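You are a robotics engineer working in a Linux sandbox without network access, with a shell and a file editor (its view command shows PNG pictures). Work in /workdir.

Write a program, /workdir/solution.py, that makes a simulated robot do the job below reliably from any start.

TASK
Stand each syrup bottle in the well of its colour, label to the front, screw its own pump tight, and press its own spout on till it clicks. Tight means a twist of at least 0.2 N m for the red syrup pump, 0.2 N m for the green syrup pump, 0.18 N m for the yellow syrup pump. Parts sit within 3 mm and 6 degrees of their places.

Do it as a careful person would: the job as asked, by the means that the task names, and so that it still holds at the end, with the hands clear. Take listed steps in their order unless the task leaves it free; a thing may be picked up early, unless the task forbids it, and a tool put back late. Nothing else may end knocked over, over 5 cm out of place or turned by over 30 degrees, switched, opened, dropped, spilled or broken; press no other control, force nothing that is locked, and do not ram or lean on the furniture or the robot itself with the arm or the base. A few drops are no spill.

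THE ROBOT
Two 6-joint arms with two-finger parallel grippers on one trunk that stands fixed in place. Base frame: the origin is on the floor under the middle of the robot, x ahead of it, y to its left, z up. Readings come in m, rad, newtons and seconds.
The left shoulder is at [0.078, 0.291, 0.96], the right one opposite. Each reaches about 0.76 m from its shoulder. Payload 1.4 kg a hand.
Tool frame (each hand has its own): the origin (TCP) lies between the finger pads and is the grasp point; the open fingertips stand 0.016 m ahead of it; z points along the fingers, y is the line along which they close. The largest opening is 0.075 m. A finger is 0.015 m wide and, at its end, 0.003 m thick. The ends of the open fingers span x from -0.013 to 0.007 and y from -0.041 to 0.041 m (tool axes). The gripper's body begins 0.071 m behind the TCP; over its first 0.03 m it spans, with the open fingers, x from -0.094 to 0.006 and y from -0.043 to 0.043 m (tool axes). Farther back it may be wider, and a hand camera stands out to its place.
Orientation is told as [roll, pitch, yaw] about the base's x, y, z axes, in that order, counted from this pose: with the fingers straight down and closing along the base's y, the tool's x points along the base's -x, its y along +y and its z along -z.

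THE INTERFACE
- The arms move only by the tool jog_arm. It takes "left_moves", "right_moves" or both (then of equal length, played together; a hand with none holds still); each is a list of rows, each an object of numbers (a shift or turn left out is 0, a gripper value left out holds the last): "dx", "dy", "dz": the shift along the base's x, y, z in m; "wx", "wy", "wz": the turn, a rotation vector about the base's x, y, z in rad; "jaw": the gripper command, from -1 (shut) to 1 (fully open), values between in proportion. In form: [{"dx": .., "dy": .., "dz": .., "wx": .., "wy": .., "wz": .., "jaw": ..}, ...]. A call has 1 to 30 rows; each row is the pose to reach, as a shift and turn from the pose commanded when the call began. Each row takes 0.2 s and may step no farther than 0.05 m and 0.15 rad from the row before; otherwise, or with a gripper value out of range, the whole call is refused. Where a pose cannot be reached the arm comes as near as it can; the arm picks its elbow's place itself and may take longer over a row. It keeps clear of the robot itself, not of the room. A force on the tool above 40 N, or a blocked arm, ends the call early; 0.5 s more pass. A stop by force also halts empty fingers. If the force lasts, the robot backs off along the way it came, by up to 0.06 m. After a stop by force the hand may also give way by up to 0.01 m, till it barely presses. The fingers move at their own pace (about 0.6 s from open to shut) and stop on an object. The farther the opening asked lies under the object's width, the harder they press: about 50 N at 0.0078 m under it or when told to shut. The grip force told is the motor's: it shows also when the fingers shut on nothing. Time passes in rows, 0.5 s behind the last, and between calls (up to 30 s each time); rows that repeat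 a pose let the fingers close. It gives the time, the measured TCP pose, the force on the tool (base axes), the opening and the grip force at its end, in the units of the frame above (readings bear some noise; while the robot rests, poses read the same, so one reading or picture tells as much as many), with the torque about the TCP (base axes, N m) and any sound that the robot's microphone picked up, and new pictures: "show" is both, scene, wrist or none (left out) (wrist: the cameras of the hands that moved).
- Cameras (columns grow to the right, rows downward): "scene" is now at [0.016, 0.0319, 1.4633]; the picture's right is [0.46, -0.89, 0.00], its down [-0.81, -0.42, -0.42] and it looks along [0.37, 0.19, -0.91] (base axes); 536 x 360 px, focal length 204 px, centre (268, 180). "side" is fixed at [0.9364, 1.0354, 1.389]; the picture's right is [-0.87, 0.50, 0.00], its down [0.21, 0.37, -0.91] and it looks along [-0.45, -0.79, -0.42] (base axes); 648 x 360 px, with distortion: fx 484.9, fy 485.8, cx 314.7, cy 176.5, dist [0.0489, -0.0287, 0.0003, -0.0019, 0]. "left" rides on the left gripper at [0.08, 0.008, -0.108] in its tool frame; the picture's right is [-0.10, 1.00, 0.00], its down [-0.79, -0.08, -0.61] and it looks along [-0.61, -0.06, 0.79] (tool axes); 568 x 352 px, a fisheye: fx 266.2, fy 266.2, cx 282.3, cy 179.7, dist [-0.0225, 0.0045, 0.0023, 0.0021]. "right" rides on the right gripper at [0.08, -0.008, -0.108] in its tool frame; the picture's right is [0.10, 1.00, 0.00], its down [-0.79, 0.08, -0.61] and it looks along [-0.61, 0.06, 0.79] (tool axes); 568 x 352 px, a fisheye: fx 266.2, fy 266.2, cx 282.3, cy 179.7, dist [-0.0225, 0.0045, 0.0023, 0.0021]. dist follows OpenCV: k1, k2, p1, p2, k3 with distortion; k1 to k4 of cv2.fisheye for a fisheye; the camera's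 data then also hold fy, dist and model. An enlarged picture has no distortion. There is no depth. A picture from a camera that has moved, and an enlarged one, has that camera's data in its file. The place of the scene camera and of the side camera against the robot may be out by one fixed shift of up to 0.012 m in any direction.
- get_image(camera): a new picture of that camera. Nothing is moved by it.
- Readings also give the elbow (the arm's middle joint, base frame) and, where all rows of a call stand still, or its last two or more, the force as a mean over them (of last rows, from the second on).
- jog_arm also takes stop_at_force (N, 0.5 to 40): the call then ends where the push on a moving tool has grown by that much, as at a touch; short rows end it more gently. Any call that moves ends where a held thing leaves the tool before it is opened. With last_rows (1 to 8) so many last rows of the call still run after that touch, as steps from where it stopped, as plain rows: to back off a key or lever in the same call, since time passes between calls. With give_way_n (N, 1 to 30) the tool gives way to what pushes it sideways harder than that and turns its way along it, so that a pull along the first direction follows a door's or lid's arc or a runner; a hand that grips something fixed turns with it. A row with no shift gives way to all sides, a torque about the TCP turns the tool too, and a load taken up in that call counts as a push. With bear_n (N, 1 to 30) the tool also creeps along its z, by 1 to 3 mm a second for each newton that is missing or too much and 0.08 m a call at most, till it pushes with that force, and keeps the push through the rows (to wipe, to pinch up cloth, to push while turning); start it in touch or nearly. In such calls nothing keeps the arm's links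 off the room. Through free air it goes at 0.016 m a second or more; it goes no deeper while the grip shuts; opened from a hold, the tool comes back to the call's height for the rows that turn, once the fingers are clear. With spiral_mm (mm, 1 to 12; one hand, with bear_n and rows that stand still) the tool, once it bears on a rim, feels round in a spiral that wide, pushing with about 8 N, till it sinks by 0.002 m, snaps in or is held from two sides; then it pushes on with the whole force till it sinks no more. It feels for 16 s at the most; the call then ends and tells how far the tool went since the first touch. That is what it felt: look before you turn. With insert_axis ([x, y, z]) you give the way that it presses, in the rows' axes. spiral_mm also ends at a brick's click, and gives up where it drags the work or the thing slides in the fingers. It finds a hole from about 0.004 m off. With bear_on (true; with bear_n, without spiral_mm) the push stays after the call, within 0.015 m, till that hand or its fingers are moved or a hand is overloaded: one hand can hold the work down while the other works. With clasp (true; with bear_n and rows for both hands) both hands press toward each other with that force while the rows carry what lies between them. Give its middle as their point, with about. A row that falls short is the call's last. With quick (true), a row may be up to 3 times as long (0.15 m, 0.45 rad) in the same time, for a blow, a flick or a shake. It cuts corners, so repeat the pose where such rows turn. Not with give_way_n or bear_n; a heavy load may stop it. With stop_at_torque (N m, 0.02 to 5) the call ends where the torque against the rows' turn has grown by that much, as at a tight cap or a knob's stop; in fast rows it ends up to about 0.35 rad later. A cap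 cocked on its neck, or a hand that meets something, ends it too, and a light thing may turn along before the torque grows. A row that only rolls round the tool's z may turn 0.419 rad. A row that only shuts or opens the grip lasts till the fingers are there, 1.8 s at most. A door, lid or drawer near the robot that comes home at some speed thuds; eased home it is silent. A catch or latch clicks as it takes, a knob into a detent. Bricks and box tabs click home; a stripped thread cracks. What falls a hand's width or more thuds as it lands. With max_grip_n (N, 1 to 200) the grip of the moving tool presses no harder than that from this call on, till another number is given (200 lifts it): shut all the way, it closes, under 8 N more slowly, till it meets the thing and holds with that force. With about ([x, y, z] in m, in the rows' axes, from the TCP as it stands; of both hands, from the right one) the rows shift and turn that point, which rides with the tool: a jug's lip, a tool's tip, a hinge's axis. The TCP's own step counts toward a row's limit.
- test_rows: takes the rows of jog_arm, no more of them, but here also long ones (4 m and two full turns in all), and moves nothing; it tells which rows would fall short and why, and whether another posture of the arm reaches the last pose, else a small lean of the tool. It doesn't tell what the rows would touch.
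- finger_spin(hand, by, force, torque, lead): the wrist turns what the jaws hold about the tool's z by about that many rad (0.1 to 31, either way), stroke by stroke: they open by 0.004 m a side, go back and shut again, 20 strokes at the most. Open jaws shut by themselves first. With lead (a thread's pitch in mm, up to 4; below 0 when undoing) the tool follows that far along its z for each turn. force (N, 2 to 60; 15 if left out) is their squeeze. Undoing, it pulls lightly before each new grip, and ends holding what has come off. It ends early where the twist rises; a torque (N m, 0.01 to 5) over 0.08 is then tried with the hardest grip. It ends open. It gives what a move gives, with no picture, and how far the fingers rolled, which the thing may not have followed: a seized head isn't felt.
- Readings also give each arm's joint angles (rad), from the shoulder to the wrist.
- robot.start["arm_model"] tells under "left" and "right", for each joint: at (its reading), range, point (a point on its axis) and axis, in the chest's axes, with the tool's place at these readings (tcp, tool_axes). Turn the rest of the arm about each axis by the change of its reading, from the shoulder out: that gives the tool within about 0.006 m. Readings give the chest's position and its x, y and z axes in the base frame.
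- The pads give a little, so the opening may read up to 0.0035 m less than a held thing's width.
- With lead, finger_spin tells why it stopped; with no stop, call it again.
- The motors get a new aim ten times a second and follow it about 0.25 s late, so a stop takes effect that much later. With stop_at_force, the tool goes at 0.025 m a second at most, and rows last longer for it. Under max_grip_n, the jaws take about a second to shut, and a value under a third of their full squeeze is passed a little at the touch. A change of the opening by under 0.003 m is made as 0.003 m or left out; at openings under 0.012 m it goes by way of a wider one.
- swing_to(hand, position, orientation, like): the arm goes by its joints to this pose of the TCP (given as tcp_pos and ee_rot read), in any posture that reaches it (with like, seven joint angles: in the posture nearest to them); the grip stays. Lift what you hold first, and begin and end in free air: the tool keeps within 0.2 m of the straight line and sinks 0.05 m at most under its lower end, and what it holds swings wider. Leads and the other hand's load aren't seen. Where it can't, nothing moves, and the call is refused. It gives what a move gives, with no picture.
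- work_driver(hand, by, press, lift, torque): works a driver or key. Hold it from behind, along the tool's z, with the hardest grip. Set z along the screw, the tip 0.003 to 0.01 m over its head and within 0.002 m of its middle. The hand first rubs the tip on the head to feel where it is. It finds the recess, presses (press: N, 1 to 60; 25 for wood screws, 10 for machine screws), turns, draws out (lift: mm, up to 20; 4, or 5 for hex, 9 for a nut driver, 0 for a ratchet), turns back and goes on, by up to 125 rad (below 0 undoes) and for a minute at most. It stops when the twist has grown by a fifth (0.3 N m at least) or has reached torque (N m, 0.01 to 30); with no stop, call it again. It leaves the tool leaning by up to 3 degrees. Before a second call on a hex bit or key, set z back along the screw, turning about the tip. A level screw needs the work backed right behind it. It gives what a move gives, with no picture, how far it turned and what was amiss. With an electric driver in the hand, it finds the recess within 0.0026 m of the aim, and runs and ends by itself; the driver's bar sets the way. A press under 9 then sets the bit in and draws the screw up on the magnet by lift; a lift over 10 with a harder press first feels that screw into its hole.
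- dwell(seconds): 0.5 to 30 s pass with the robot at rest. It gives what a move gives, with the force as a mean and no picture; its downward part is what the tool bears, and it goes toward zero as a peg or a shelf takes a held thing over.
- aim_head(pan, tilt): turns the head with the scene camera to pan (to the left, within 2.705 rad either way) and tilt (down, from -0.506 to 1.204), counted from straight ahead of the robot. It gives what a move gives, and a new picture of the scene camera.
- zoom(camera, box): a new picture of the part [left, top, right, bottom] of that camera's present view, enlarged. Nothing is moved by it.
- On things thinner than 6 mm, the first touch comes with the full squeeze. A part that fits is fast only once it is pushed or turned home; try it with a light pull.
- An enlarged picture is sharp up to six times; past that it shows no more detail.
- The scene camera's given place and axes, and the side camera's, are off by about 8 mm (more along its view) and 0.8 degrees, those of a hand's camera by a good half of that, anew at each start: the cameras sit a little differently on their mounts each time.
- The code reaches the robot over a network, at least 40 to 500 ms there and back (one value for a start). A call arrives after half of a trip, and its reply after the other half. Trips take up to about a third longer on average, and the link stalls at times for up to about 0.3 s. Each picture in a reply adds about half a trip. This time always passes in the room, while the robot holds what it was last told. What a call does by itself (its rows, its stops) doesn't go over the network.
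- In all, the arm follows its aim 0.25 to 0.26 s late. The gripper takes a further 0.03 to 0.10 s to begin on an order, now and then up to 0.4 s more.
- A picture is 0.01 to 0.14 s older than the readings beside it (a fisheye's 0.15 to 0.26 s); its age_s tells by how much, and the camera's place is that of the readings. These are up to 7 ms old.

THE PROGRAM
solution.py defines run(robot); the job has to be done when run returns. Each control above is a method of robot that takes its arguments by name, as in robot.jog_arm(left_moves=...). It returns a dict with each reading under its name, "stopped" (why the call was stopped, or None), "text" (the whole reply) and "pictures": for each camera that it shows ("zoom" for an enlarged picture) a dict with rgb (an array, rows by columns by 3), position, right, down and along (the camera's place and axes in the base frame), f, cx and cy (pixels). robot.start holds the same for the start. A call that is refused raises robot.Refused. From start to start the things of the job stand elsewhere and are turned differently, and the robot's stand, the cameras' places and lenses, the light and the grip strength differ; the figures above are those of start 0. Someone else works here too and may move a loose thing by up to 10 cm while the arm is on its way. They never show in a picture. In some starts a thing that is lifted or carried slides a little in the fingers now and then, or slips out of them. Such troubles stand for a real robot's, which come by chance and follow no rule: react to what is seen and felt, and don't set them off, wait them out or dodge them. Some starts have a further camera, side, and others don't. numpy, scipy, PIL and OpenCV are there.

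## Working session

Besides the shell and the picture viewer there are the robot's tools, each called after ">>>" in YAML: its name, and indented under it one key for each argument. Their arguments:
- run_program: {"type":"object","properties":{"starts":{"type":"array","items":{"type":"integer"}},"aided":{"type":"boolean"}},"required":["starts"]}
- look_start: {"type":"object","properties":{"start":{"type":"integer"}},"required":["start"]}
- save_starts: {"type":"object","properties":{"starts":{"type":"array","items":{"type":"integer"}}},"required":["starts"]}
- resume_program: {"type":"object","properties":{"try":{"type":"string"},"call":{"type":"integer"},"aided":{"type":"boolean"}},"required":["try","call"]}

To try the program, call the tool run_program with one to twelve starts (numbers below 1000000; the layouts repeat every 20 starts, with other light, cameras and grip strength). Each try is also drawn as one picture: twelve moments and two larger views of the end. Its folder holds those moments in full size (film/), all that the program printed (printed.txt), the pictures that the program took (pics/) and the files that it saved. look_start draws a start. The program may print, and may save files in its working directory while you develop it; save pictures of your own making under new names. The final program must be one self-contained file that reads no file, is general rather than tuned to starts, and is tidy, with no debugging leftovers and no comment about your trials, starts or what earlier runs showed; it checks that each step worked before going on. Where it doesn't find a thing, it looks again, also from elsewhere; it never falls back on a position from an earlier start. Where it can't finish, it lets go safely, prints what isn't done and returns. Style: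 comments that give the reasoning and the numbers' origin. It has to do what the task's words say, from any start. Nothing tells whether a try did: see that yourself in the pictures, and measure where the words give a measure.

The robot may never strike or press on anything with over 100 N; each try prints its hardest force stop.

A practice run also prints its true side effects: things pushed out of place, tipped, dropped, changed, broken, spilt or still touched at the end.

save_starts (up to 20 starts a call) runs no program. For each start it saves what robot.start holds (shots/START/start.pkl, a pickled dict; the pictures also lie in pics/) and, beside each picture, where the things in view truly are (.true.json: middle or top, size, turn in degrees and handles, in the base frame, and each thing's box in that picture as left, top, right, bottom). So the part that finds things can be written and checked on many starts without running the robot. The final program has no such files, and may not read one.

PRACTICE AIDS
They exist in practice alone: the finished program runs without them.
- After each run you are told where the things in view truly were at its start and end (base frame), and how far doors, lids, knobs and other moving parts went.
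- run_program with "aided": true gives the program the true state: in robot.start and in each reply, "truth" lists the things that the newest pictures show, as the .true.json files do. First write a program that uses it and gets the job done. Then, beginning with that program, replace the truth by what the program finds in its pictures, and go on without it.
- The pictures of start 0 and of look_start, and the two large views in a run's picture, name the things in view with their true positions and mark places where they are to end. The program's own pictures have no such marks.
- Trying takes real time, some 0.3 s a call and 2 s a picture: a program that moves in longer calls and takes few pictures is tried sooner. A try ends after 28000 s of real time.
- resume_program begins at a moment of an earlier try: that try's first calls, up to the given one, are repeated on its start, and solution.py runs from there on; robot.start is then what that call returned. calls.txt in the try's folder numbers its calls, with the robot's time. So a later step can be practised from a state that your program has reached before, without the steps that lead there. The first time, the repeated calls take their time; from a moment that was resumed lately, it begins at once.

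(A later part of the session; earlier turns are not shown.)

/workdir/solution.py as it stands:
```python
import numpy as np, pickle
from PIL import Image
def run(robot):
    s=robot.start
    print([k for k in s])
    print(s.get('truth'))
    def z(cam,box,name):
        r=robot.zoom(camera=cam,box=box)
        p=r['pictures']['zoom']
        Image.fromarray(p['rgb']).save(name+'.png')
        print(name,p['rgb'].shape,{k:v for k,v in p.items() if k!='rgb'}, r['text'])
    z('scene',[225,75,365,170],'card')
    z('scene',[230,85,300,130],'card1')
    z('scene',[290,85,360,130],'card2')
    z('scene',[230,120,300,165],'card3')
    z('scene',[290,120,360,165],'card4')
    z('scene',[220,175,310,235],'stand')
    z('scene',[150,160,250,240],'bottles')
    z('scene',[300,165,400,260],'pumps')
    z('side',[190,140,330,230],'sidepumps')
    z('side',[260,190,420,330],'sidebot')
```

```bash
cd /workdir; cat > dev/base.py <<'E'
import numpy as np, pickle, cv2, time
from PIL import Image
from scipy.spatial.transform import Rotation as Rot
R0=np.diag([-1.,1.,-1.])
np.set_printoptions(precision=4,suppress=True,linewidth=200)
def rv(v): return Rot.from_rotvec(v).as_matrix()
def lg(R): return Rot.from_matrix(R).as_rotvec()
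def hand_rot(az,tilt): return rv([0,0,az])@rv([0,-tilt,0])@R0
D=np.pi/180
class Bot:
    def __init__(s,robot):
        s.r=robot; s.last=dict(robot.start); s.log=[('start',{},robot.start)]
        s.cmd={h:s.pose(h) for h in('left','right')}
    def call(s,name,tag='',**k):
        r=getattr(s.r,name)(**k)
        s.last.update({a:b for a,b in r.items()}); s.log.append((name+':'+tag,k,r)); return r
    def pose(s,h): return np.array(s.last[h+'_tcp_pos']),Rot.from_euler('xyz',s.last[h+'_ee_rot']).as_matrix()@R0
    def go(s,h,p,R=None,jaw=None,step=0.03,hold=1,tag='',**k):
        p0,Ra=s.cmd[h]; p=np.array(p,float); R=Ra if R is None else R
        d=p-p0; w=lg(R@Ra.T); n=int(max(1,np.ceil(np.linalg.norm(d)/step),np.ceil(np.linalg.norm(w)/(step*4))))
        rows=[]
        for i in list(range(1,n+1))+[n]*hold:
            row=dict(zip(('dx','dy','dz','wx','wy','wz'),map(float,np.r_[d,w]*i/n)))
            if jaw is not None: row['jaw']=jaw
            rows.append(row)
        r=s.call('jog_arm',tag,**{h+'_moves':rows},**k); s.cmd[h]=(p,R)
        if r['stopped']: print('STOP',r['stopped'])
        return r
    def err(s,h):
        p,R=s.pose(h); return np.round((p-s.cmd[h][0])*1e3,1),np.round(lg(R@s.cmd[h][1].T)/D,2)
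    def zoom(s,cam,box,tag=''): return s.call('zoom',tag,camera=cam,box=[int(b) for b in box])['pictures']['zoom']
    def img(s,cam,tag=''): return s.call('get_image',tag,camera=cam)['pictures'][cam]
    def save(s): pickle.dump(s.log,open('log.pkl','wb'))
    def T(s,n):
        for t in s.last['truth']:
            if t['name']==n: return t
E
cat > dev/e1.py <<'E'
def run(robot):
    b=Bot(robot)
    try: exp(b)
    finally: b.save()
def exp(b):
    T={t['name']:t for t in b.last['truth']}
    r=b.go('right',[0.33,-0.19,0.96],hand_rot(20*D,20*D)); print(r['text']); print(b.err('right'), [k for k in r])
    b.img('right','over pumps')
    g=np.array(T['green syrup pump']['centre'])
    r=b.go('right',[g[0],g[1],0.91],hand_rot(20*D,30*D)); print(b.err('right'))
    b.img('right','at pump'); b.zoom('right',[184,60,384,200],'pump')
    b.zoom('right',[84,60,484,300],'fingers')
    p,R=b.cmd['right']
    for ax in range(3):
        for d in (1,2,3,4,6,4,3,2,1,0,-2,-4,0):
            q=p.copy(); q[ax]+=d*1e-3
            r=b.go('right',q,hold=0); print(ax,d,np.round((b.pose('right')[0]-p)*1e3,1),b.err('right')[1],r['right_force'],r['right_ft_torque'],r['time_s'])
    r=b.go('right',[g[0]-0.03,g[1]-0.06,0.93],hand_rot(60*D,45*D)); print(b.err('right'))
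    r=b.go('right',[g[0]-0.0,g[1]-0.06,0.87],hand_rot(70*D,60*D)); print(b.err('right'))
    b.img('right','side pump'); b.zoom('right',[134,20,434,220],'sidepump')
    y=np.array(T['yellow syrup bottle']['centre'])
    r=b.go('left',[y[0]-0.02,y[1],0.92],hand_rot(0*D,20*D)); print(b.err('left'))
    b.img('left','at bottle'); b.zoom('left',[134,20,434,220],'bottle')
    b.img('side');b.img('scene')
    s=np.array(T['syrup stand']['centre'])
    r=b.go('left',[s[0]-0.06,s[1],0.92],hand_rot(0*D,20*D)); print(b.err('left'))
    r=b.go('left',[s[0]-0.0,s[1],0.84],hand_rot(10*D,20*D)); print(b.err('left'))
    b.img('left','at stand'); b.zoom('left',[84,0,484,250],'stand')
    b.img('side');b.img('scene')
E
cat dev/base.py dev/e1.py > solution.py
```

```text
(no output)
```

>>> run_program:
  starts: [7]
  aided: true

```text
start 7: the program ran to its end; ended at 46 s after 60 calls; force stops 0; side effects: none; picture: runs/004_start7/film.png
truly, at the start (base frame, m): syrup stand middle [0.481, 0.117, 0.749], turned -67.0 degrees; red syrup bottle middle [0.479, 0.419, 0.794], turned -96.0 degrees; green syrup bottle middle [0.555, 0.331, 0.794], turned -96.0 degrees; yellow syrup bottle middle [0.386, 0.348, 0.794], turned -96.0 degrees; red syrup pump middle [0.577, -0.18, 0.807], turned -90.0 degrees; red pump spout middle [0.404, -0.097, 0.745], turned -90.0 degrees; green syrup pump middle [0.407, -0.181, 0.807], turned -90.0 degrees; green pump spout middle [0.494, -0.097, 0.745], turned 19.0 degrees; yellow syrup pump middle [0.492, -0.18, 0.807], turned -90.0 degrees; yellow pump spout middle [0.574, -0.096, 0.745], turned -90.0 degrees; syrup bottle tray middle [0.475, 0.379, 0.735], turned -96.0 degrees; syrup pump tray middle [0.492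, -0.138, 0.781], turned -90.0 degrees
truly, at the end (base frame, m): syrup stand middle [0.481, 0.117, 0.749], turned -67.0 degrees; red syrup bottle middle [0.479, 0.419, 0.794], turned -96.0 degrees; green syrup bottle middle [0.555, 0.331, 0.794], turned -96.0 degrees; yellow syrup bottle middle [0.386, 0.348, 0.794], turned -96.0 degrees; red syrup pump middle [0.577, -0.18, 0.807], turned -90.0 degrees; red pump spout middle [0.404, -0.097, 0.745], turned -90.0 degrees; green syrup pump middle [0.407, -0.181, 0.807], turned -90.0 degrees; green pump spout middle [0.494, -0.097, 0.745], turned 19.0 degrees; yellow syrup pump middle [0.492, -0.18, 0.807], turned -90.0 degrees; yellow pump spout middle [0.574, -0.096, 0.745], turned -90.0 degrees; syrup pump tray middle [0.492, -0.138, 0.781], turned -90.0 degrees; syrup bottle tray middle [0.475, 0.379, 0.735], turned -96.0 degrees; syrup bar leaflet middle [0.816, 0.08, 0.863], turned -87.0 degrees; striped tea towel middle [0.771, -0.282, 0.753], its own corners [[0.815, -0.164, 0.731], [0.771, -0.301, 0.731], [0.696, -0.362, 0.731], [0.828, -0.278, 0.765]], 20% lying open
 -0.09] [-1.5, -0.7, 0.7] [-0.02, 0.0, 0.0] 15.0
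1 1 [-1.8 -0.1 -0.5] [-0.5   0.34  0.03] [-2.2, -1.6, -0.8] [-0.01, 0.02, -0.02] 15.8
1 2 [-1.7  0.5 -1.2] [-0.54  0.45  0.08] [-1.0, -0.8, -0.1] [0.01, 0.01, -0.02] 16.6
1 3 [-1.9  1.4 -1.1] [-0.54  0.45  0.2 ] [-1.3, 0.0, 0.0] [0.01, 0.02, 0.0] 17.4
1 4 [-1.8  2.6 -0.5] [-0.5   0.34  0.43] [-0.5, -0.6, 0.2] [-0.02, -0.04, 0.03] 18.2
1 6 [-1.5  4.9  0. ] [-0.46  0.23  0.6 ] [-1.6, -0.6, -1.0] [0.03, 0.03, 0.0] 19.0
1 4 [-1.2  3.7  0.2] [-0.46  0.23  0.37] [0.5, 0.9, 0.4] [0.01, 0.03, 0.02] 19.7
1 3 [-0.8  2.6  0.1] [-0.48  0.29  0.2 ] [0.0, -0.7, 0.1] [-0.02, -0.03, 0.01] 20.5
1 2 [-0.5  1.2  0.3] [-0.46  0.24  0.03] [1.2, 0.2, 0.8] [-0.01, 0.02, 0.01] 21.3
1 1 [-0.4  0.8  0.6] [-0.44  0.18 -0.09] [1.4, -0.2, 0.2] [0.03, -0.04, 0.03] 22.1
1 0 [-0.7 -0.6 -0.5] [-0.4   0.38 -0.26] [0.9, 0.7, 0.6] [-0.01, 0.01, 0.0] 22.9
1 -2 [-0.8 -2.3 -0.4] [-0.5   0.34 -0.37] [2.1, 1.7, -0.1] [-0.02, 0.0, -0.01] 23.7
1 -4 [-0.9 -4.5 -0.7] [-0.5   0.34 -0.37] [0.2, 0.4, -0.1] [-0.01, -0.03, -0.03] 24.4
1 0 [-1.7 -1.3 -0.7] [-0.5   0.34  0.08] [0.2, -0.1, 0.5] [-0.04, -0.02, 0.0] 25.2
2 1 [-0.8 -1.1  0.1] [-0.48  0.29  0.08] [-0.8, -0.2, -0.1] [-0.04, -0.01, 0.01] 26.0
2 2 [-0.5 -0.9  0.8] [-0.44  0.18  0.08] [-0.8, -0.5, -0.6] [0.0, 0.02, 0.01] 26.8
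2 3 [ 1.2 -0.3  2.7] [-0.39 -0.23  0.02] [0.1, 0.5, -1.1] [0.01, -0.03, 0.03] 27.6
2 4 [1.3 0.  3.4] [-0.39 -0.23  0.14] [0.0, -0.2, -1.1] [-0.01, 0.0, -0.01] 28.4
2 6 [ 1.7 -0.2  4.2] [-0.39 -0.23  0.02] [0.6, -0.7, -0.5] [0.01, 0.0, 0.01] 29.2
2 4 [1.5 0.1 4. ] [-0.43 -0.12  0.14] [0.0, 0.4, -0.9] [0.03, -0.04, -0.01] 30.0
2 3 [0.8 0.3 3.6] [-0.45 -0.07  0.14] [1.0, 0.6, -0.5] [-0.01, -0.01, 0.02] 30.8
2 2 [ 1.3 -0.4  3.5] [-0.36 -0.03  0.08] [0.3, -0.7, 0.0] [-0.02, 0.02, -0.01] 31.6
2 1 [-0.4 -0.6  1.6] [-0.46  0.23  0.2 ] [0.4, 0.0, 0.7] [-0.01, -0.03, 0.0] 32.4
2 0 [-1.  -0.7  0.9] [-0.5   0.34  0.2 ] [-0.5, -0.6, 0.3] [0.01, 0.04, 0.0] 33.1
2 -2 [-1.3 -0.7 -0.8] [-0.5   0.34  0.2 ] [-0.7, 0.9, 1.2] [-0.04, 0.03, 0.03] 33.9
2 -4 [-1.8 -0.6 -3. ] [-0.5   0.34  0.2 ] [0.2, 0.2, 0.0] [-0.04, 0.04, -0.02] 34.7
2 0 [-0.1  0.1 -1.5] [-0.36 -0.03  0.2 ] [-0.2, 0.0, 0.3] [0.01, -0.02, -0.03] 35.5
(array([ 1.6, -2. ,  0.8]), array([-0.66, -0.18, -1.01]))
(array([-3.8, -2.5, -2.5]), array([-0.58,  0.93, -0.57]))
(array([-2.7,  0.2, -0.4]), array([ 0.  ,  0.4 , -0.69]))
(array([-0.6, -2.4,  0.8]), array([-0.65, -0.4 , -0.64]))
(array([-3.4, -0.9,  0.5]), array([-0.09,  0.51, -0.78]))
```

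```bash
cd /workdir; head -40 runs/004_start7/printed.txt; cat > dev/mont.py <<'E'
import sys,glob
from PIL import Image,ImageDraw
def mont(files,out,cols=3,scale=1.0):
    ims=[Image.open(f).convert('RGB') for f in files]
    w=int(max(i.width for i in ims)*scale);h=int(max(i.height for i in ims)*scale)
    W=Image.new('RGB',(w*min(cols,len(ims)),h*((len(ims)+cols-1)//cols)))
    for k,(i,f) in enumerate(zip(ims,files)):
        i=i.resize((int(i.width*scale),int(i.height*scale)),Image.LANCZOS)
        ImageDraw.Draw(i).text((3,3),f.split('/')[-1],fill=(255,0,255))
        W.paste(i,((k%cols)*w,(k//cols)*h))
    W.save(out)
if __name__=='__main__':
    mont(sys.argv[3:],'/workdir/tmp/a.png',int(sys.argv[1]),float(sys.argv[2]))
E
ls runs/004_start7/pics/*.png; python3 dev/mont.py 3 1 $(ls runs/004_start7/pics/*.png | grep -v 000_ | grep -v scene)
```

```text
time_s: 2.8
left_tcp_pos: [0.2576, 0.4623, 1.0069]
left_ee_rot: [0.002, 0.012, 0.008]
left_force: [0.8, -0.4, -0.4]
left_ft_torque: [-0.01, 0.0, 0.01]
left_grip_width: 0.0752
left_gripper_force: 0.0
left_joint angles: [-0.588, 0.084, 0.0, 1.634, 1.433, 1.58, -0.578]
left_elbow: [0.0951, 0.3231, 1.223]
right_tcp_pos: [0.3271, -0.1908, 0.9602]
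right_ee_rot: [0.005, -0.335, 0.361]
right_force: [-0.9, -0.3, -0.3]
right_ft_torque: [0.02, 0.04, 0.03]
right_grip_width: 0.0752
right_gripper_force: 0.0
right_joint angles: [0.386, -0.077, 0.0, 1.974, 0.909, 1.573, 0.024]
right_elbow: [0.0598, -0.3, 1.2231]
right joints allow a turn about the tool's z of: [2.094, -2.094]
chest position: [0.0, 0.0, 0.96]
chest axes: [[1.0, 0.0, 0.0], [0.0, 1.0, 0.0], [0.0, 0.0, 1.0]]
head pan, tilt: [0.195, 0.915]
(array([-2.9, -0.8,  0.2]), array([-0.03,  0.85,  0.78])) ['stopped', 'text', 'time_s', 'left_tcp_pos', 'left_ee_rot', 'left_force', 'left_ft_torque', 'left_grip_width', 'left_gripper_force', 'left_joint angles', 'left_elbow', 'right_tcp_pos', 'right_ee_rot', 'right_force', 'right_ft_torque', 'right_grip_width', 'right_gripper_force', 'right_joint angles', 'right_elbow', "right joints allow a turn about the tool's z of", 'chest position', 'chest axes', 'head pan, tilt', 'truth', 'pictures']
(array([-0.4, -2.5, -0.2]), array([-0.53,  0.45, -0.49]))
0 1 [ 0.4 -2.6 -0.4] [-0.5   0.34 -0.37] [0.1, -0.5, 0.6] [-0.01, 0.03, -0.01] 5.7
0 2 [ 0.  -1.9 -1.2] [-0.53  0.45 -0.32] [-1.3, 0.5, -0.4] [-0.01, 0.03, -0.02] 6.4
0 3 [ 0.3 -1.8 -1.1] [-0.53  0.45 -0.32] [-0.8, 0.2, -0.5] [-0.03, -0.03, -0.01] 7.2
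0 4 [ 2.2 -1.6 -0.7] [-0.5   0.34 -0.37] [-1.2, -0.1, 0.1] [-0.04, 0.02, 0.01] 8.0
0 6 [ 4.  -1.2 -1.2] [-0.5   0.34 -0.37] [-1.7, -0.8, -0.6] [0.01, -0.01, -0.02] 8.8
0 4 [ 4.  -1.1 -1. ] [-0.5   0.34 -0.37] [0.9, 0.7, 0.9] [0.03, 0.02, -0.01] 9.6
0 3 [ 2.8 -0.5 -1.4] [-0.54  0.45 -0.2 ] [1.0, 0.8, 0.1] [0.01, 0.0, -0.03] 10.3
0 2 [ 1.3 -0.9 -1.9] [-0.55  0.51 -0.2 ] [2.5, 1.8, 0.0] [-0.03, 0.04, -0.01] 11.1
0 1 [ 1.4 -0.9 -1.3] [-0.54  0.45 -0.2 ] [1.4, 0.2, 0.4] [-0.01, -0.03, 0.0] 11.9
0 0 [-1.  -1.3 -1.4] [-0.55  0.51 -0.2 ] [1.4, 0.1, 0.2] [0.0, 0.01, -0.06] 12.7
0 -2 [-2.  -0.7 -0.9] [-0.54  0.45 -0.09] [1.2, 0.4, -0.2] [-0.05, 0.03, 0.0] 13.5
0 -4 [-4.8 -0.6 -1.6] [-0.58  0.56  0.08] [1.6, 0.9, 0.4] [0.01, 0.01, -0.01] 14.2
0 0 [-2.3 -1.2 -1.1] [-0.54  0.45 -0.09] [-1.5, -0.7, 0.7] [-0.02, 0.0, 0.0] 15.0
1 1 [-1.8 -0.1 -0.5] [-0.5   0.34  0.03] [-2.2, -1.6, -0.8] [-0.01, 0.02, -0.02] 15.8
1 2 [-1.7  0.5 -1.2] [-0.54  0.45  0.08] [-1.0, -0.8, -0.1] [0.01, 0.01, -0.02] 16.6
1 3 [-1.9  1.4 -1.1] [-0.54  0.45  0.2 ] [-1.3, 0.0, 0.0] [0.01, 0.02, 0.0] 17.4
1 4 [-1.8  2.6 -0.5] [-0.5   0.34  0.43] [-0.5, -0.6, 0.2] [-0.02, -0.04, 0.03] 18.2
runs/004_start7/pics/000_left.png
runs/004_start7/pics/000_right.png
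runs/004_start7/pics/000_scene.png
runs/004_start7/pics/000_side.png
runs/004_start7/pics/002_right.png
runs/004_start7/pics/004_right.png
runs/004_start7/pics/005_zoom.png
runs/004_start7/pics/006_zoom.png
runs/004_start7/pics/055_right.png
runs/004_start7/pics/056_zoom.png
runs/004_start7/pics/058_left.png
runs/004_start7/pics/059_zoom.png
runs/004_start7/pics/060_side.png
runs/004_start7/pics/061_scene.png
runs/004_start7/pics/064_left.png
runs/004_start7/pics/065_zoom.png
runs/004_start7/pics/066_side.png
runs/004_start7/pics/067_scene.png
```

View /workdir/tmp/a.png

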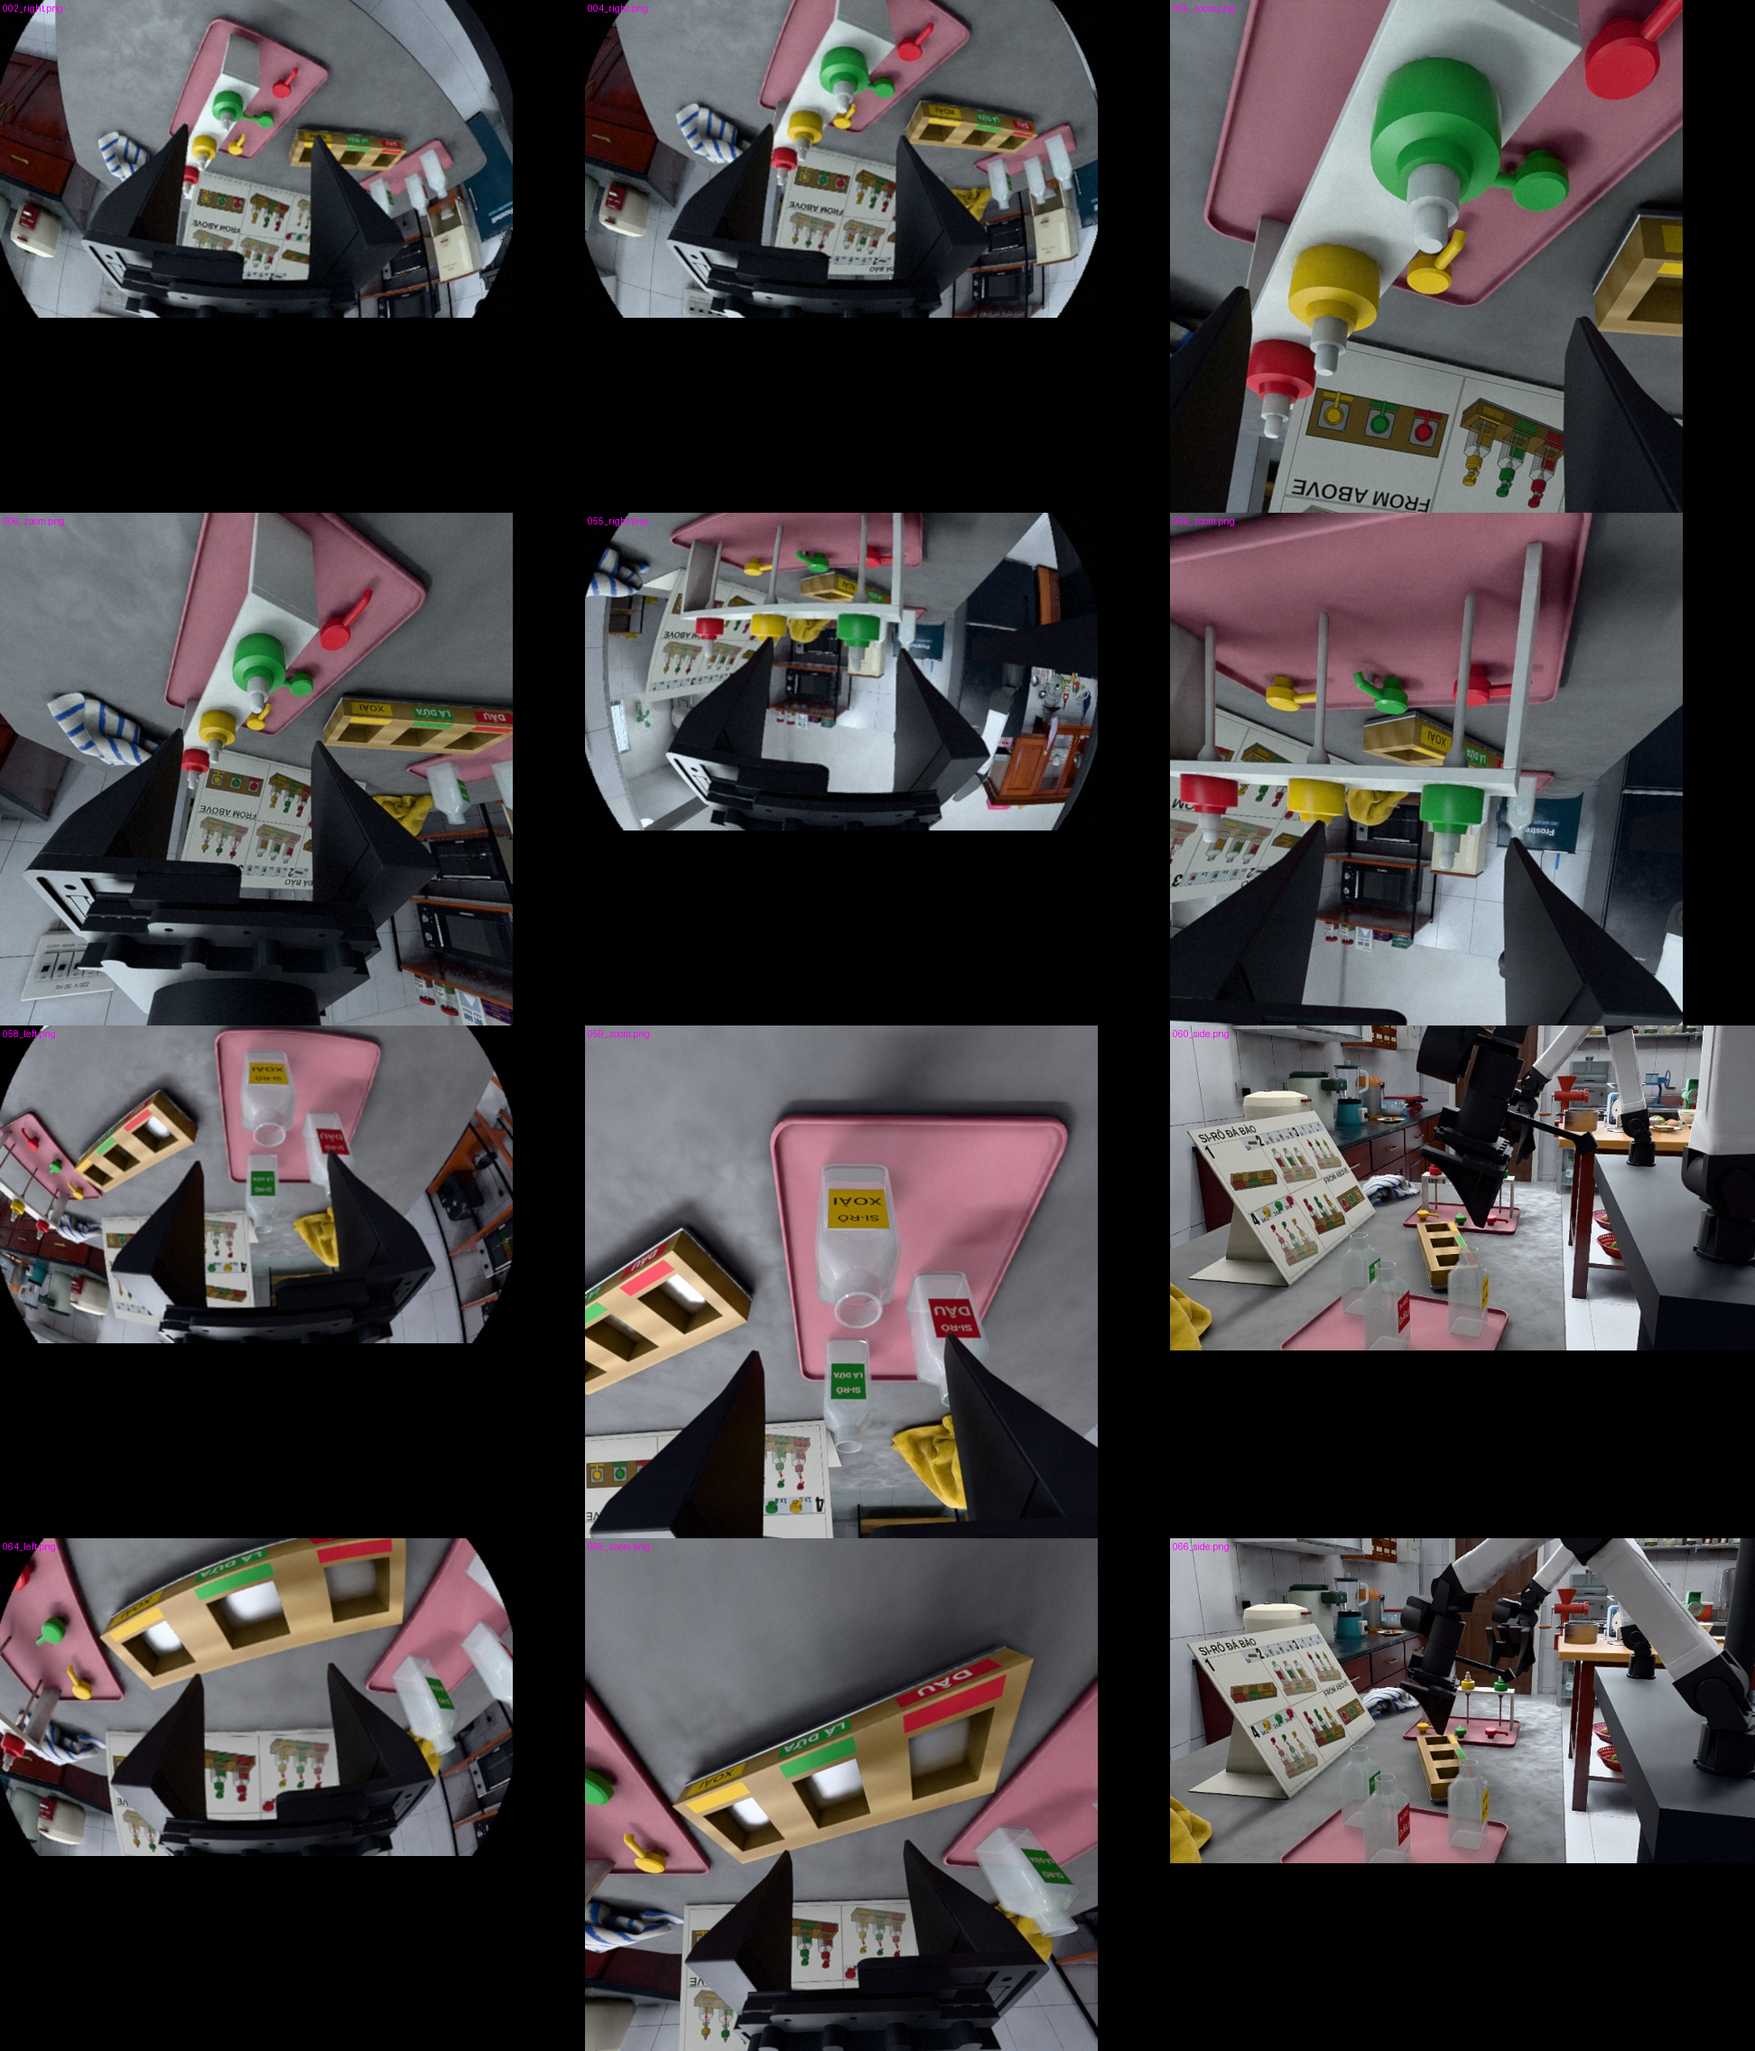

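```bash
cd /workdir; cat > dev/look.py <<'E'
import pickle,sys,numpy as np
np.set_printoptions(precision=4,suppress=True,linewidth=200)
L=pickle.load(open(sys.argv[1]+'/log.pkl','rb'))
for i,(n,k,r) in enumerate(L):
    for c,p in r.get('pictures',{}).items():
        print(i,n,k.get('box'),c,p['rgb'].shape,{a:b for a,b in p.items() if a not in('rgb','dist','model','fy')})
E
python3 dev/look.py runs/004_start7 | cut -c1-330 | sed 's/array//g' | tail -12
cat > dev/rect.py <<'E'
import json,numpy as np,cv2
from PIL import Image
j=json.load(open('runs/003_start7/pics/006_zoom.json')); im=np.array(Image.open('runs/003_start7/pics/006_zoom.png'))
a=np.radians(-67);u=np.array([np.cos(a),np.sin(a),0]);v=np.array([-np.sin(a),np.cos(a),0]);c=np.array([0.481,0.117,0.767])
X,Y=np.meshgrid(np.arange(-150,150,0.2),np.arange(70,-80,-0.2))
P=c+X[...,None]*u*1e-3+Y[...,None]*v*1e-3-j['position']
z=P@j['along'];px=P@j['right']/z*j['f']+j['cx'];py=P@j['down']/z*j['f']+j['cy']
o=cv2.remap(im,px.astype('f'),py.astype('f'),cv2.INTER_CUBIC)
for x in range(0,1500,50): cv2.line(o,(x,0),(x,8),(255,255,0)); cv2.putText(o,str(x//5-150),(x-8,22),0,0.35,(255,255,0))
for y in range(0,750,50): cv2.line(o,(0,y),(8,y),(255,255,0)); cv2.putText(o,str(70-y//5),(10,y+4),0,0.35,(255,255,0))
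Image.fromarray(o).save('tmp/a.png')
E
python3 dev/rect.py
```

```text
5 zoom:pump [184, 60, 384, 200] zoom (568, 568, 3) {'position': ([ 0.2943, -0.2321,  0.9647]), 'right': ([-0.4136,  0.9089, -0.0528]), 'down': ([0.3326, 0.2047, 0.9205]), 'along': ([ 0.8476,  0.3631, -0.387 ]), 'f': 661.7, 'cx': 278.4, 'cy': 427.5, 'age_s': 0.247}
6 zoom:fingers [84, 60, 484, 300] zoom (568, 568, 3) {'position': ([ 0.2943, -0.2321,  0.9647]), 'right': ([-0.4137,  0.9089, -0.0529]), 'down': ([0.3323, 0.2048, 0.9206]), 'along': ([ 0.8476,  0.3633, -0.3867]), 'f': 269.4, 'cx': 279.9, 'cy': 283.3, 'age_s': 0.234}
48 get_image:side pump None right (352, 568, 3) {'position': ([ 0.3642, -0.3719,  0.8546]), 'right': ([-0.9502,  0.3027, -0.0746]), 'down': ([-0.1074, -0.0929,  0.9899]), 'along': ([0.2927, 0.9485, 0.1207]), 'f': 266.2, 'cx': 282.3, 'cy': 179.7, 'age_s': 0.257}
49 zoom:sidepump [134, 20, 434, 220] zoom (568, 568, 3) {'position': ([ 0.3645, -0.3718,  0.8546]), 'right': ([-0.9504,  0.3016, -0.0765]), 'down': ([-0.1094, -0.0937,  0.9896]), 'along': ([0.2913, 0.9488, 0.122 ]), 'f': 377.0, 'cx': 279.6, 'cy': 403.0, 'age_s': 0.243}
51 get_image:at bottle None left (352, 568, 3) {'position': ([0.2518, 0.3568, 0.994 ]), 'right': ([0.1001, 0.9944, 0.0342]), 'down': ([ 0.5338, -0.0826,  0.8415]), 'along': ([ 0.8396, -0.066 , -0.539 ]), 'f': 266.2, 'cx': 282.3, 'cy': 179.7, 'age_s': 0.193}
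52 zoom:bottle [134, 20, 434, 220] zoom (568, 568, 3) {'position': ([0.252 , 0.3566, 0.9938]), 'right': ([0.0982, 0.9946, 0.0339]), 'down': ([ 0.5327, -0.0813,  0.8423]), 'along': ([ 0.8405, -0.0646, -0.5378]), 'f': 377.0, 'cx': 279.6, 'cy': 403.0, 'age_s': 0.213}
53 get_image: None side (360, 648, 3) {'position': ([0.2791, 0.8946, 1.0895]), 'right': ([-0.9755, -0.2198,  0.    ]), 'down': ([-0.0546,  0.2423, -0.9687]), 'along': ([ 0.2129, -0.945 , -0.2483]), 'f': 484.9, 'cx': 314.7, 'cy': 176.5, 'age_s': 0.1}
54 get_image: None scene (360, 536, 3) {'position': ([0.0407, 0.0172, 1.4811]), 'right': ([ 0.1948, -0.9808,  0.    ]), 'down': ([-0.7774, -0.1544, -0.6098]), 'along': ([ 0.5981,  0.1188, -0.7925]), 'f': 243.6, 'cx': 268.0, 'cy': 180.0, 'age_s': 0.091}
57 get_image:at stand None left (352, 568, 3) {'position': ([0.3665, 0.1056, 0.9148]), 'right': ([-0.0705,  0.9969,  0.0331]), 'down': ([0.5418, 0.0104, 0.8404]), 'along': ([ 0.8376,  0.0773, -0.5409]), 'f': 266.2, 'cx': 282.3, 'cy': 179.7, 'age_s': 0.21}
58 zoom:stand [84, 0, 484, 250] zoom (568, 568, 3) {'position': ([0.3667, 0.1055, 0.9147]), 'right': ([-0.0718,  0.9969,  0.0327]), 'down': ([0.5415, 0.0114, 0.8406]), 'along': ([ 0.8376,  0.0781, -0.5407]), 'f': 232.5, 'cx': 279.8, 'cy': 371.9, 'age_s': 0.21}
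59 get_image: None side (360, 648, 3) {'position': ([0.2791, 0.8946, 1.0895]), 'right': ([-0.9755, -0.2198,  0.    ]), 'down': ([-0.0546,  0.2423, -0.9687]), 'along': ([ 0.2129, -0.945 , -0.2483]), 'f': 484.9, 'cx': 314.7, 'cy': 176.5, 'age_s': 0.084}
60 get_image: None scene (360, 536, 3) {'position': ([0.0407, 0.0172, 1.4811]), 'right': ([ 0.1948, -0.9808,  0.    ]), 'down': ([-0.7774, -0.1544, -0.6098]), 'along': ([ 0.5981,  0.1188, -0.7925]), 'f': 243.6, 'cx': 268.0, 'cy': 180.0, 'age_s': 0.108}
```

View /workdir/tmp/a.png

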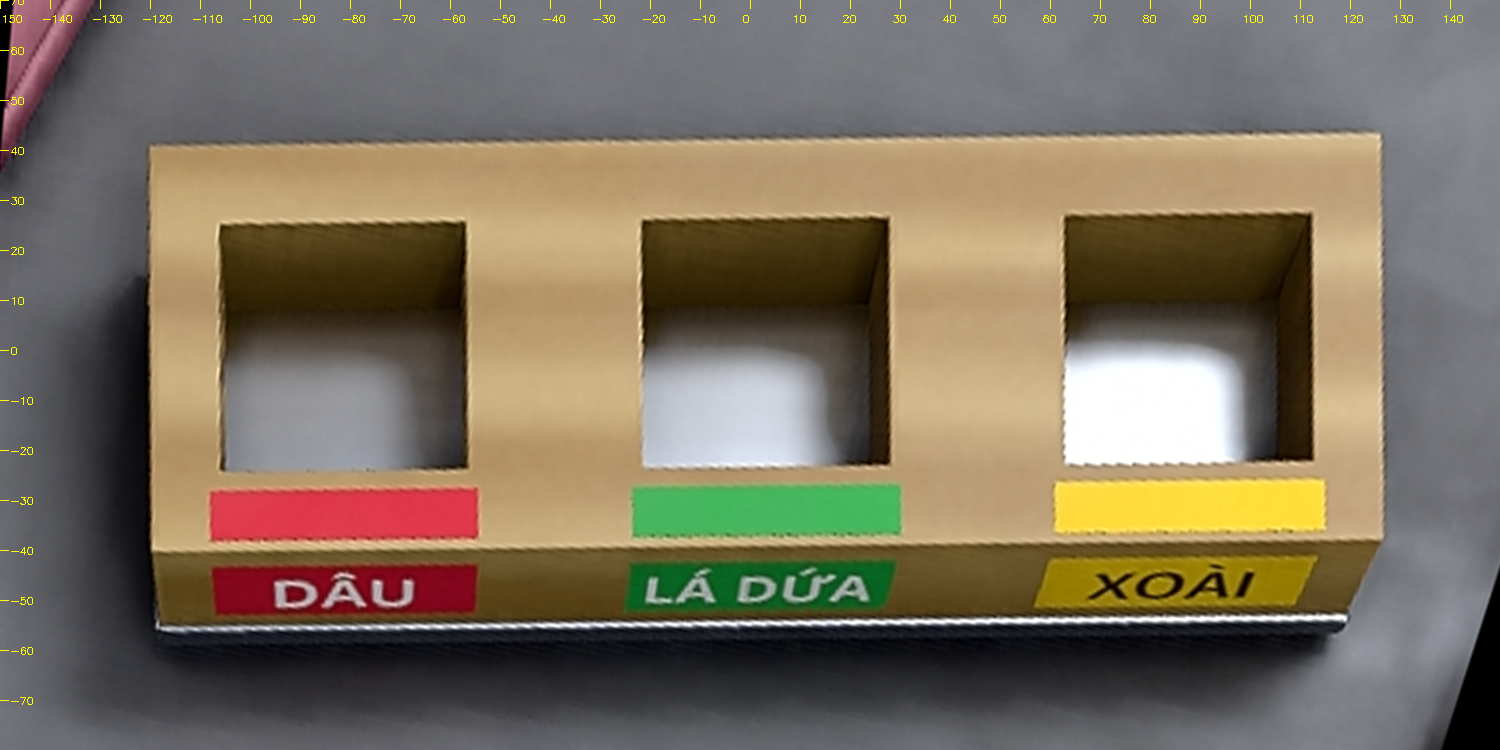

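```bash
cd /workdir; cat > dev/e2.py <<'E'
def run(robot):
    b=Bot(robot)
    try: exp(b)
    finally: b.save()
def show(b,h,n):
    b.img('scene'); t=b.T(n); print(n,t and (t['centre'],t['yaw'],t['tilt'],t['foot_top_z']),'tcp',b.pose(h)[0],b.last[h+'_grip_width'],b.last[h+'_gripper_force'],b.last[h+'_force'],b.last[h+'_ft_torque'])
def exp(b):
    T={t['name']:t for t in b.last['truth']}
    g=np.array(T['green syrup pump']['centre'])
    b.go('right',[0.33,-0.19,0.96],hand_rot(20*D,20*D))
    b.go('right',[g[0],g[1],0.91],hand_rot(20*D,30*D))
    b.zoom('right',[234,60,334,160],'pump')
    b.go('right',[g[0],g[1],0.845],step=0.015)
    b.zoom('right',[184,80,384,280],'pump')
    b.go('right',[g[0],g[1],0.845],jaw=-1,hold=4,max_grip_n=20)
    show(b,'right','green syrup pump')
    b.zoom('right',[184,80,384,280],'held')
    b.go('right',[g[0],g[1],0.97],step=0.015)
    show(b,'right','green syrup pump')
    b.zoom('right',[184,40,384,240],'held')
    b.zoom('right',[234,120,334,220],'held')
    b.go('right',[0.35,0.0,0.95],hand_rot(50*D,30*D))
    show(b,'right','green syrup pump')
    # left looks from the side
    b.go('left',[0.3,0.3,1.0],hand_rot(-40*D,30*D))
    b.go('left',[0.30,0.13,0.95],hand_rot(-75*D,52*D))
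    b.img('left'); b.zoom('left',[204,80,364,240],'side pump'); b.zoom('left',[244,140,324,220],'side pump')
    b.img('side')
    b.go('left',[0.3,0.3,1.0],hand_rot(-40*D,30*D))
    b.go('right',[g[0],g[1],0.97],hand_rot(20*D,30*D))
    y=np.array(T['yellow syrup bottle']['centre'])
    b.go('left',[y[0],y[1],0.92],hand_rot(-6*D,20*D))
    b.zoom('left',[204,0,364,160],'bottle')
    b.go('left',[y[0],y[1],0.81],step=0.015)
    b.zoom('left',[134,30,434,330],'bottle')
    b.go('left',[y[0],y[1],0.81],jaw=-1,hold=4,max_grip_n=20)
    show(b,'left','yellow syrup bottle')
    b.go('left',[y[0],y[1],0.93])
    show(b,'left','yellow syrup bottle')
    b.zoom('left',[134,30,434,330],'held bottle')
    b.go('left',[0.33,0.1,0.93],hand_rot(-6*D,20*D))
    show(b,'left','yellow syrup bottle')
    b.go('right',[0.30,-0.06,0.95],hand_rot(75*D,40*D))
    b.img('right')
    b.zoom('scene',[230,150,350,270])
    b.zoom('side',[260,120,420,280])
E
cat dev/base.py dev/e2.py > solution.py
```

```text
(no output)
```

>>> run_program:
  starts: [7]
  aided: true

```text
start 7: the program ran to its end; ended at 39 s after 37 calls; force stops 0; side effects: syrup bottle yellow is still touched; picture: runs/005_start7/film.png
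truly, at the start (base frame, m): syrup stand middle [0.481, 0.117, 0.749], turned -67.0 degrees; red syrup bottle middle [0.479, 0.419, 0.794], turned -96.0 degrees; green syrup bottle middle [0.555, 0.331, 0.794], turned -96.0 degrees; yellow syrup bottle middle [0.386, 0.348, 0.794], turned -96.0 degrees; red syrup pump middle [0.577, -0.18, 0.807], turned -90.0 degrees; red pump spout middle [0.404, -0.097, 0.745], turned -90.0 degrees; green syrup pump middle [0.407, -0.181, 0.807], turned -90.0 degrees; green pump spout middle [0.494, -0.097, 0.745], turned 19.0 degrees; yellow syrup pump middle [0.492, -0.18, 0.807], turned -90.0 degrees; yellow pump spout middle [0.574, -0.096, 0.745], turned -90.0 degrees; syrup bottle tray middle [0.475, 0.379, 0.735], turned -96.0 degrees; syrup pump tray middle [0.492, -0.138, 0.781], turned -90.0 degrees
truly, at the end (base frame, m): syrup stand middle [0.481, 0.117, 0.749], turned -67.0 degrees; red syrup bottle middle [0.479, 0.419, 0.794], turned -96.0 degrees; green syrup bottle middle [0.555, 0.331, 0.794], turned -96.0 degrees; yellow syrup bottle middle [0.336, 0.104, 0.91], turned -96.0 degrees; red syrup pump middle [0.573, -0.178, 0.807], turned -91.0 degrees; red pump spout middle [0.402, -0.091, 0.745], turned -91.0 degrees; green syrup pump middle [0.403, -0.175, 0.807], turned -90.0 degrees; green pump spout middle [0.493, -0.093, 0.745], turned 17.0 degrees; yellow syrup pump middle [0.488, -0.176, 0.807], turned -91.0 degrees; yellow pump spout middle [0.572, -0.094, 0.745], turned -91.0 degrees; syrup pump tray middle [0.489, -0.134, 0.781], turned -91.0 degrees; syrup bottle tray middle [0.475, 0.379, 0.735], turned -96.0 degrees
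green syrup pump ([0.407, -0.181, 0.807], -90.0, 0, [0.738, 0.877]) tcp [ 0.4066 -0.1814  0.8469] 0.0492 16.7 [-3.3, 0.3, 7.1] [-0.25, -0.14, -0.3]
STOP stopped in row 3 (right hand): the held thing left the tool; the commanded pose is now the measured one
green syrup pump ([0.407, -0.181, 0.807], -90.0, 0, [0.738, 0.877]) tcp [ 0.4084 -0.18    0.8824] 0.0292 0.1 [0.2, 0.4, -0.5] [0.02, -0.01, -0.04]
green syrup pump ([0.404, -0.174, 0.807], -95.0, 0, [0.738, 0.877]) tcp [0.3525 0.0008 0.8647] 0.0 4.7 [-1.0, -1.9, -0.1] [0.0, 0.02, -0.03]
yellow syrup bottle ([0.386, 0.344, 0.795], -95.0, 1, [0.734, 0.855]) tcp [0.3847 0.3479 0.8108] 0.0484 15.7 [0.5, 0.3, 0.0] [-0.03, -0.02, -0.01]
yellow syrup bottle ([0.388, 0.345, 0.91], -95.0, 1, [0.85, 0.971]) tcp [0.3866 0.3492 0.928 ] 0.0484 16.1 [-0.7, 0.2, -1.0] [0.03, -0.01, 0.0]
yellow syrup bottle ([0.336, 0.104, 0.91], -96.0, 4, [0.849, 0.972]) tcp [0.3301 0.0964 0.9287] 0.0484 15.9 [-1.6, 1.6, -0.6] [-0.02, -0.05, -0.02]
```

```bash
cd /workdir; ls runs/005_start7/pics/*.png | xargs -n1 basename | tr '\n' ' '; python3 dev/mont.py 3 0.9 $(ls runs/005_start7/pics/*zoom.png | sed -n '1,3p;8,12p')
```

```text
000_left.png 000_right.png 000_scene.png 000_side.png 003_zoom.png 006_zoom.png 008_scene.png 009_zoom.png 011_scene.png 012_zoom.png 013_zoom.png 015_scene.png 018_left.png 019_zoom.png 020_zoom.png 021_side.png 026_zoom.png 029_zoom.png 031_scene.png 033_scene.png 034_zoom.png 036_scene.png 038_right.png 039_zoom.png 040_zoom.png 
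```

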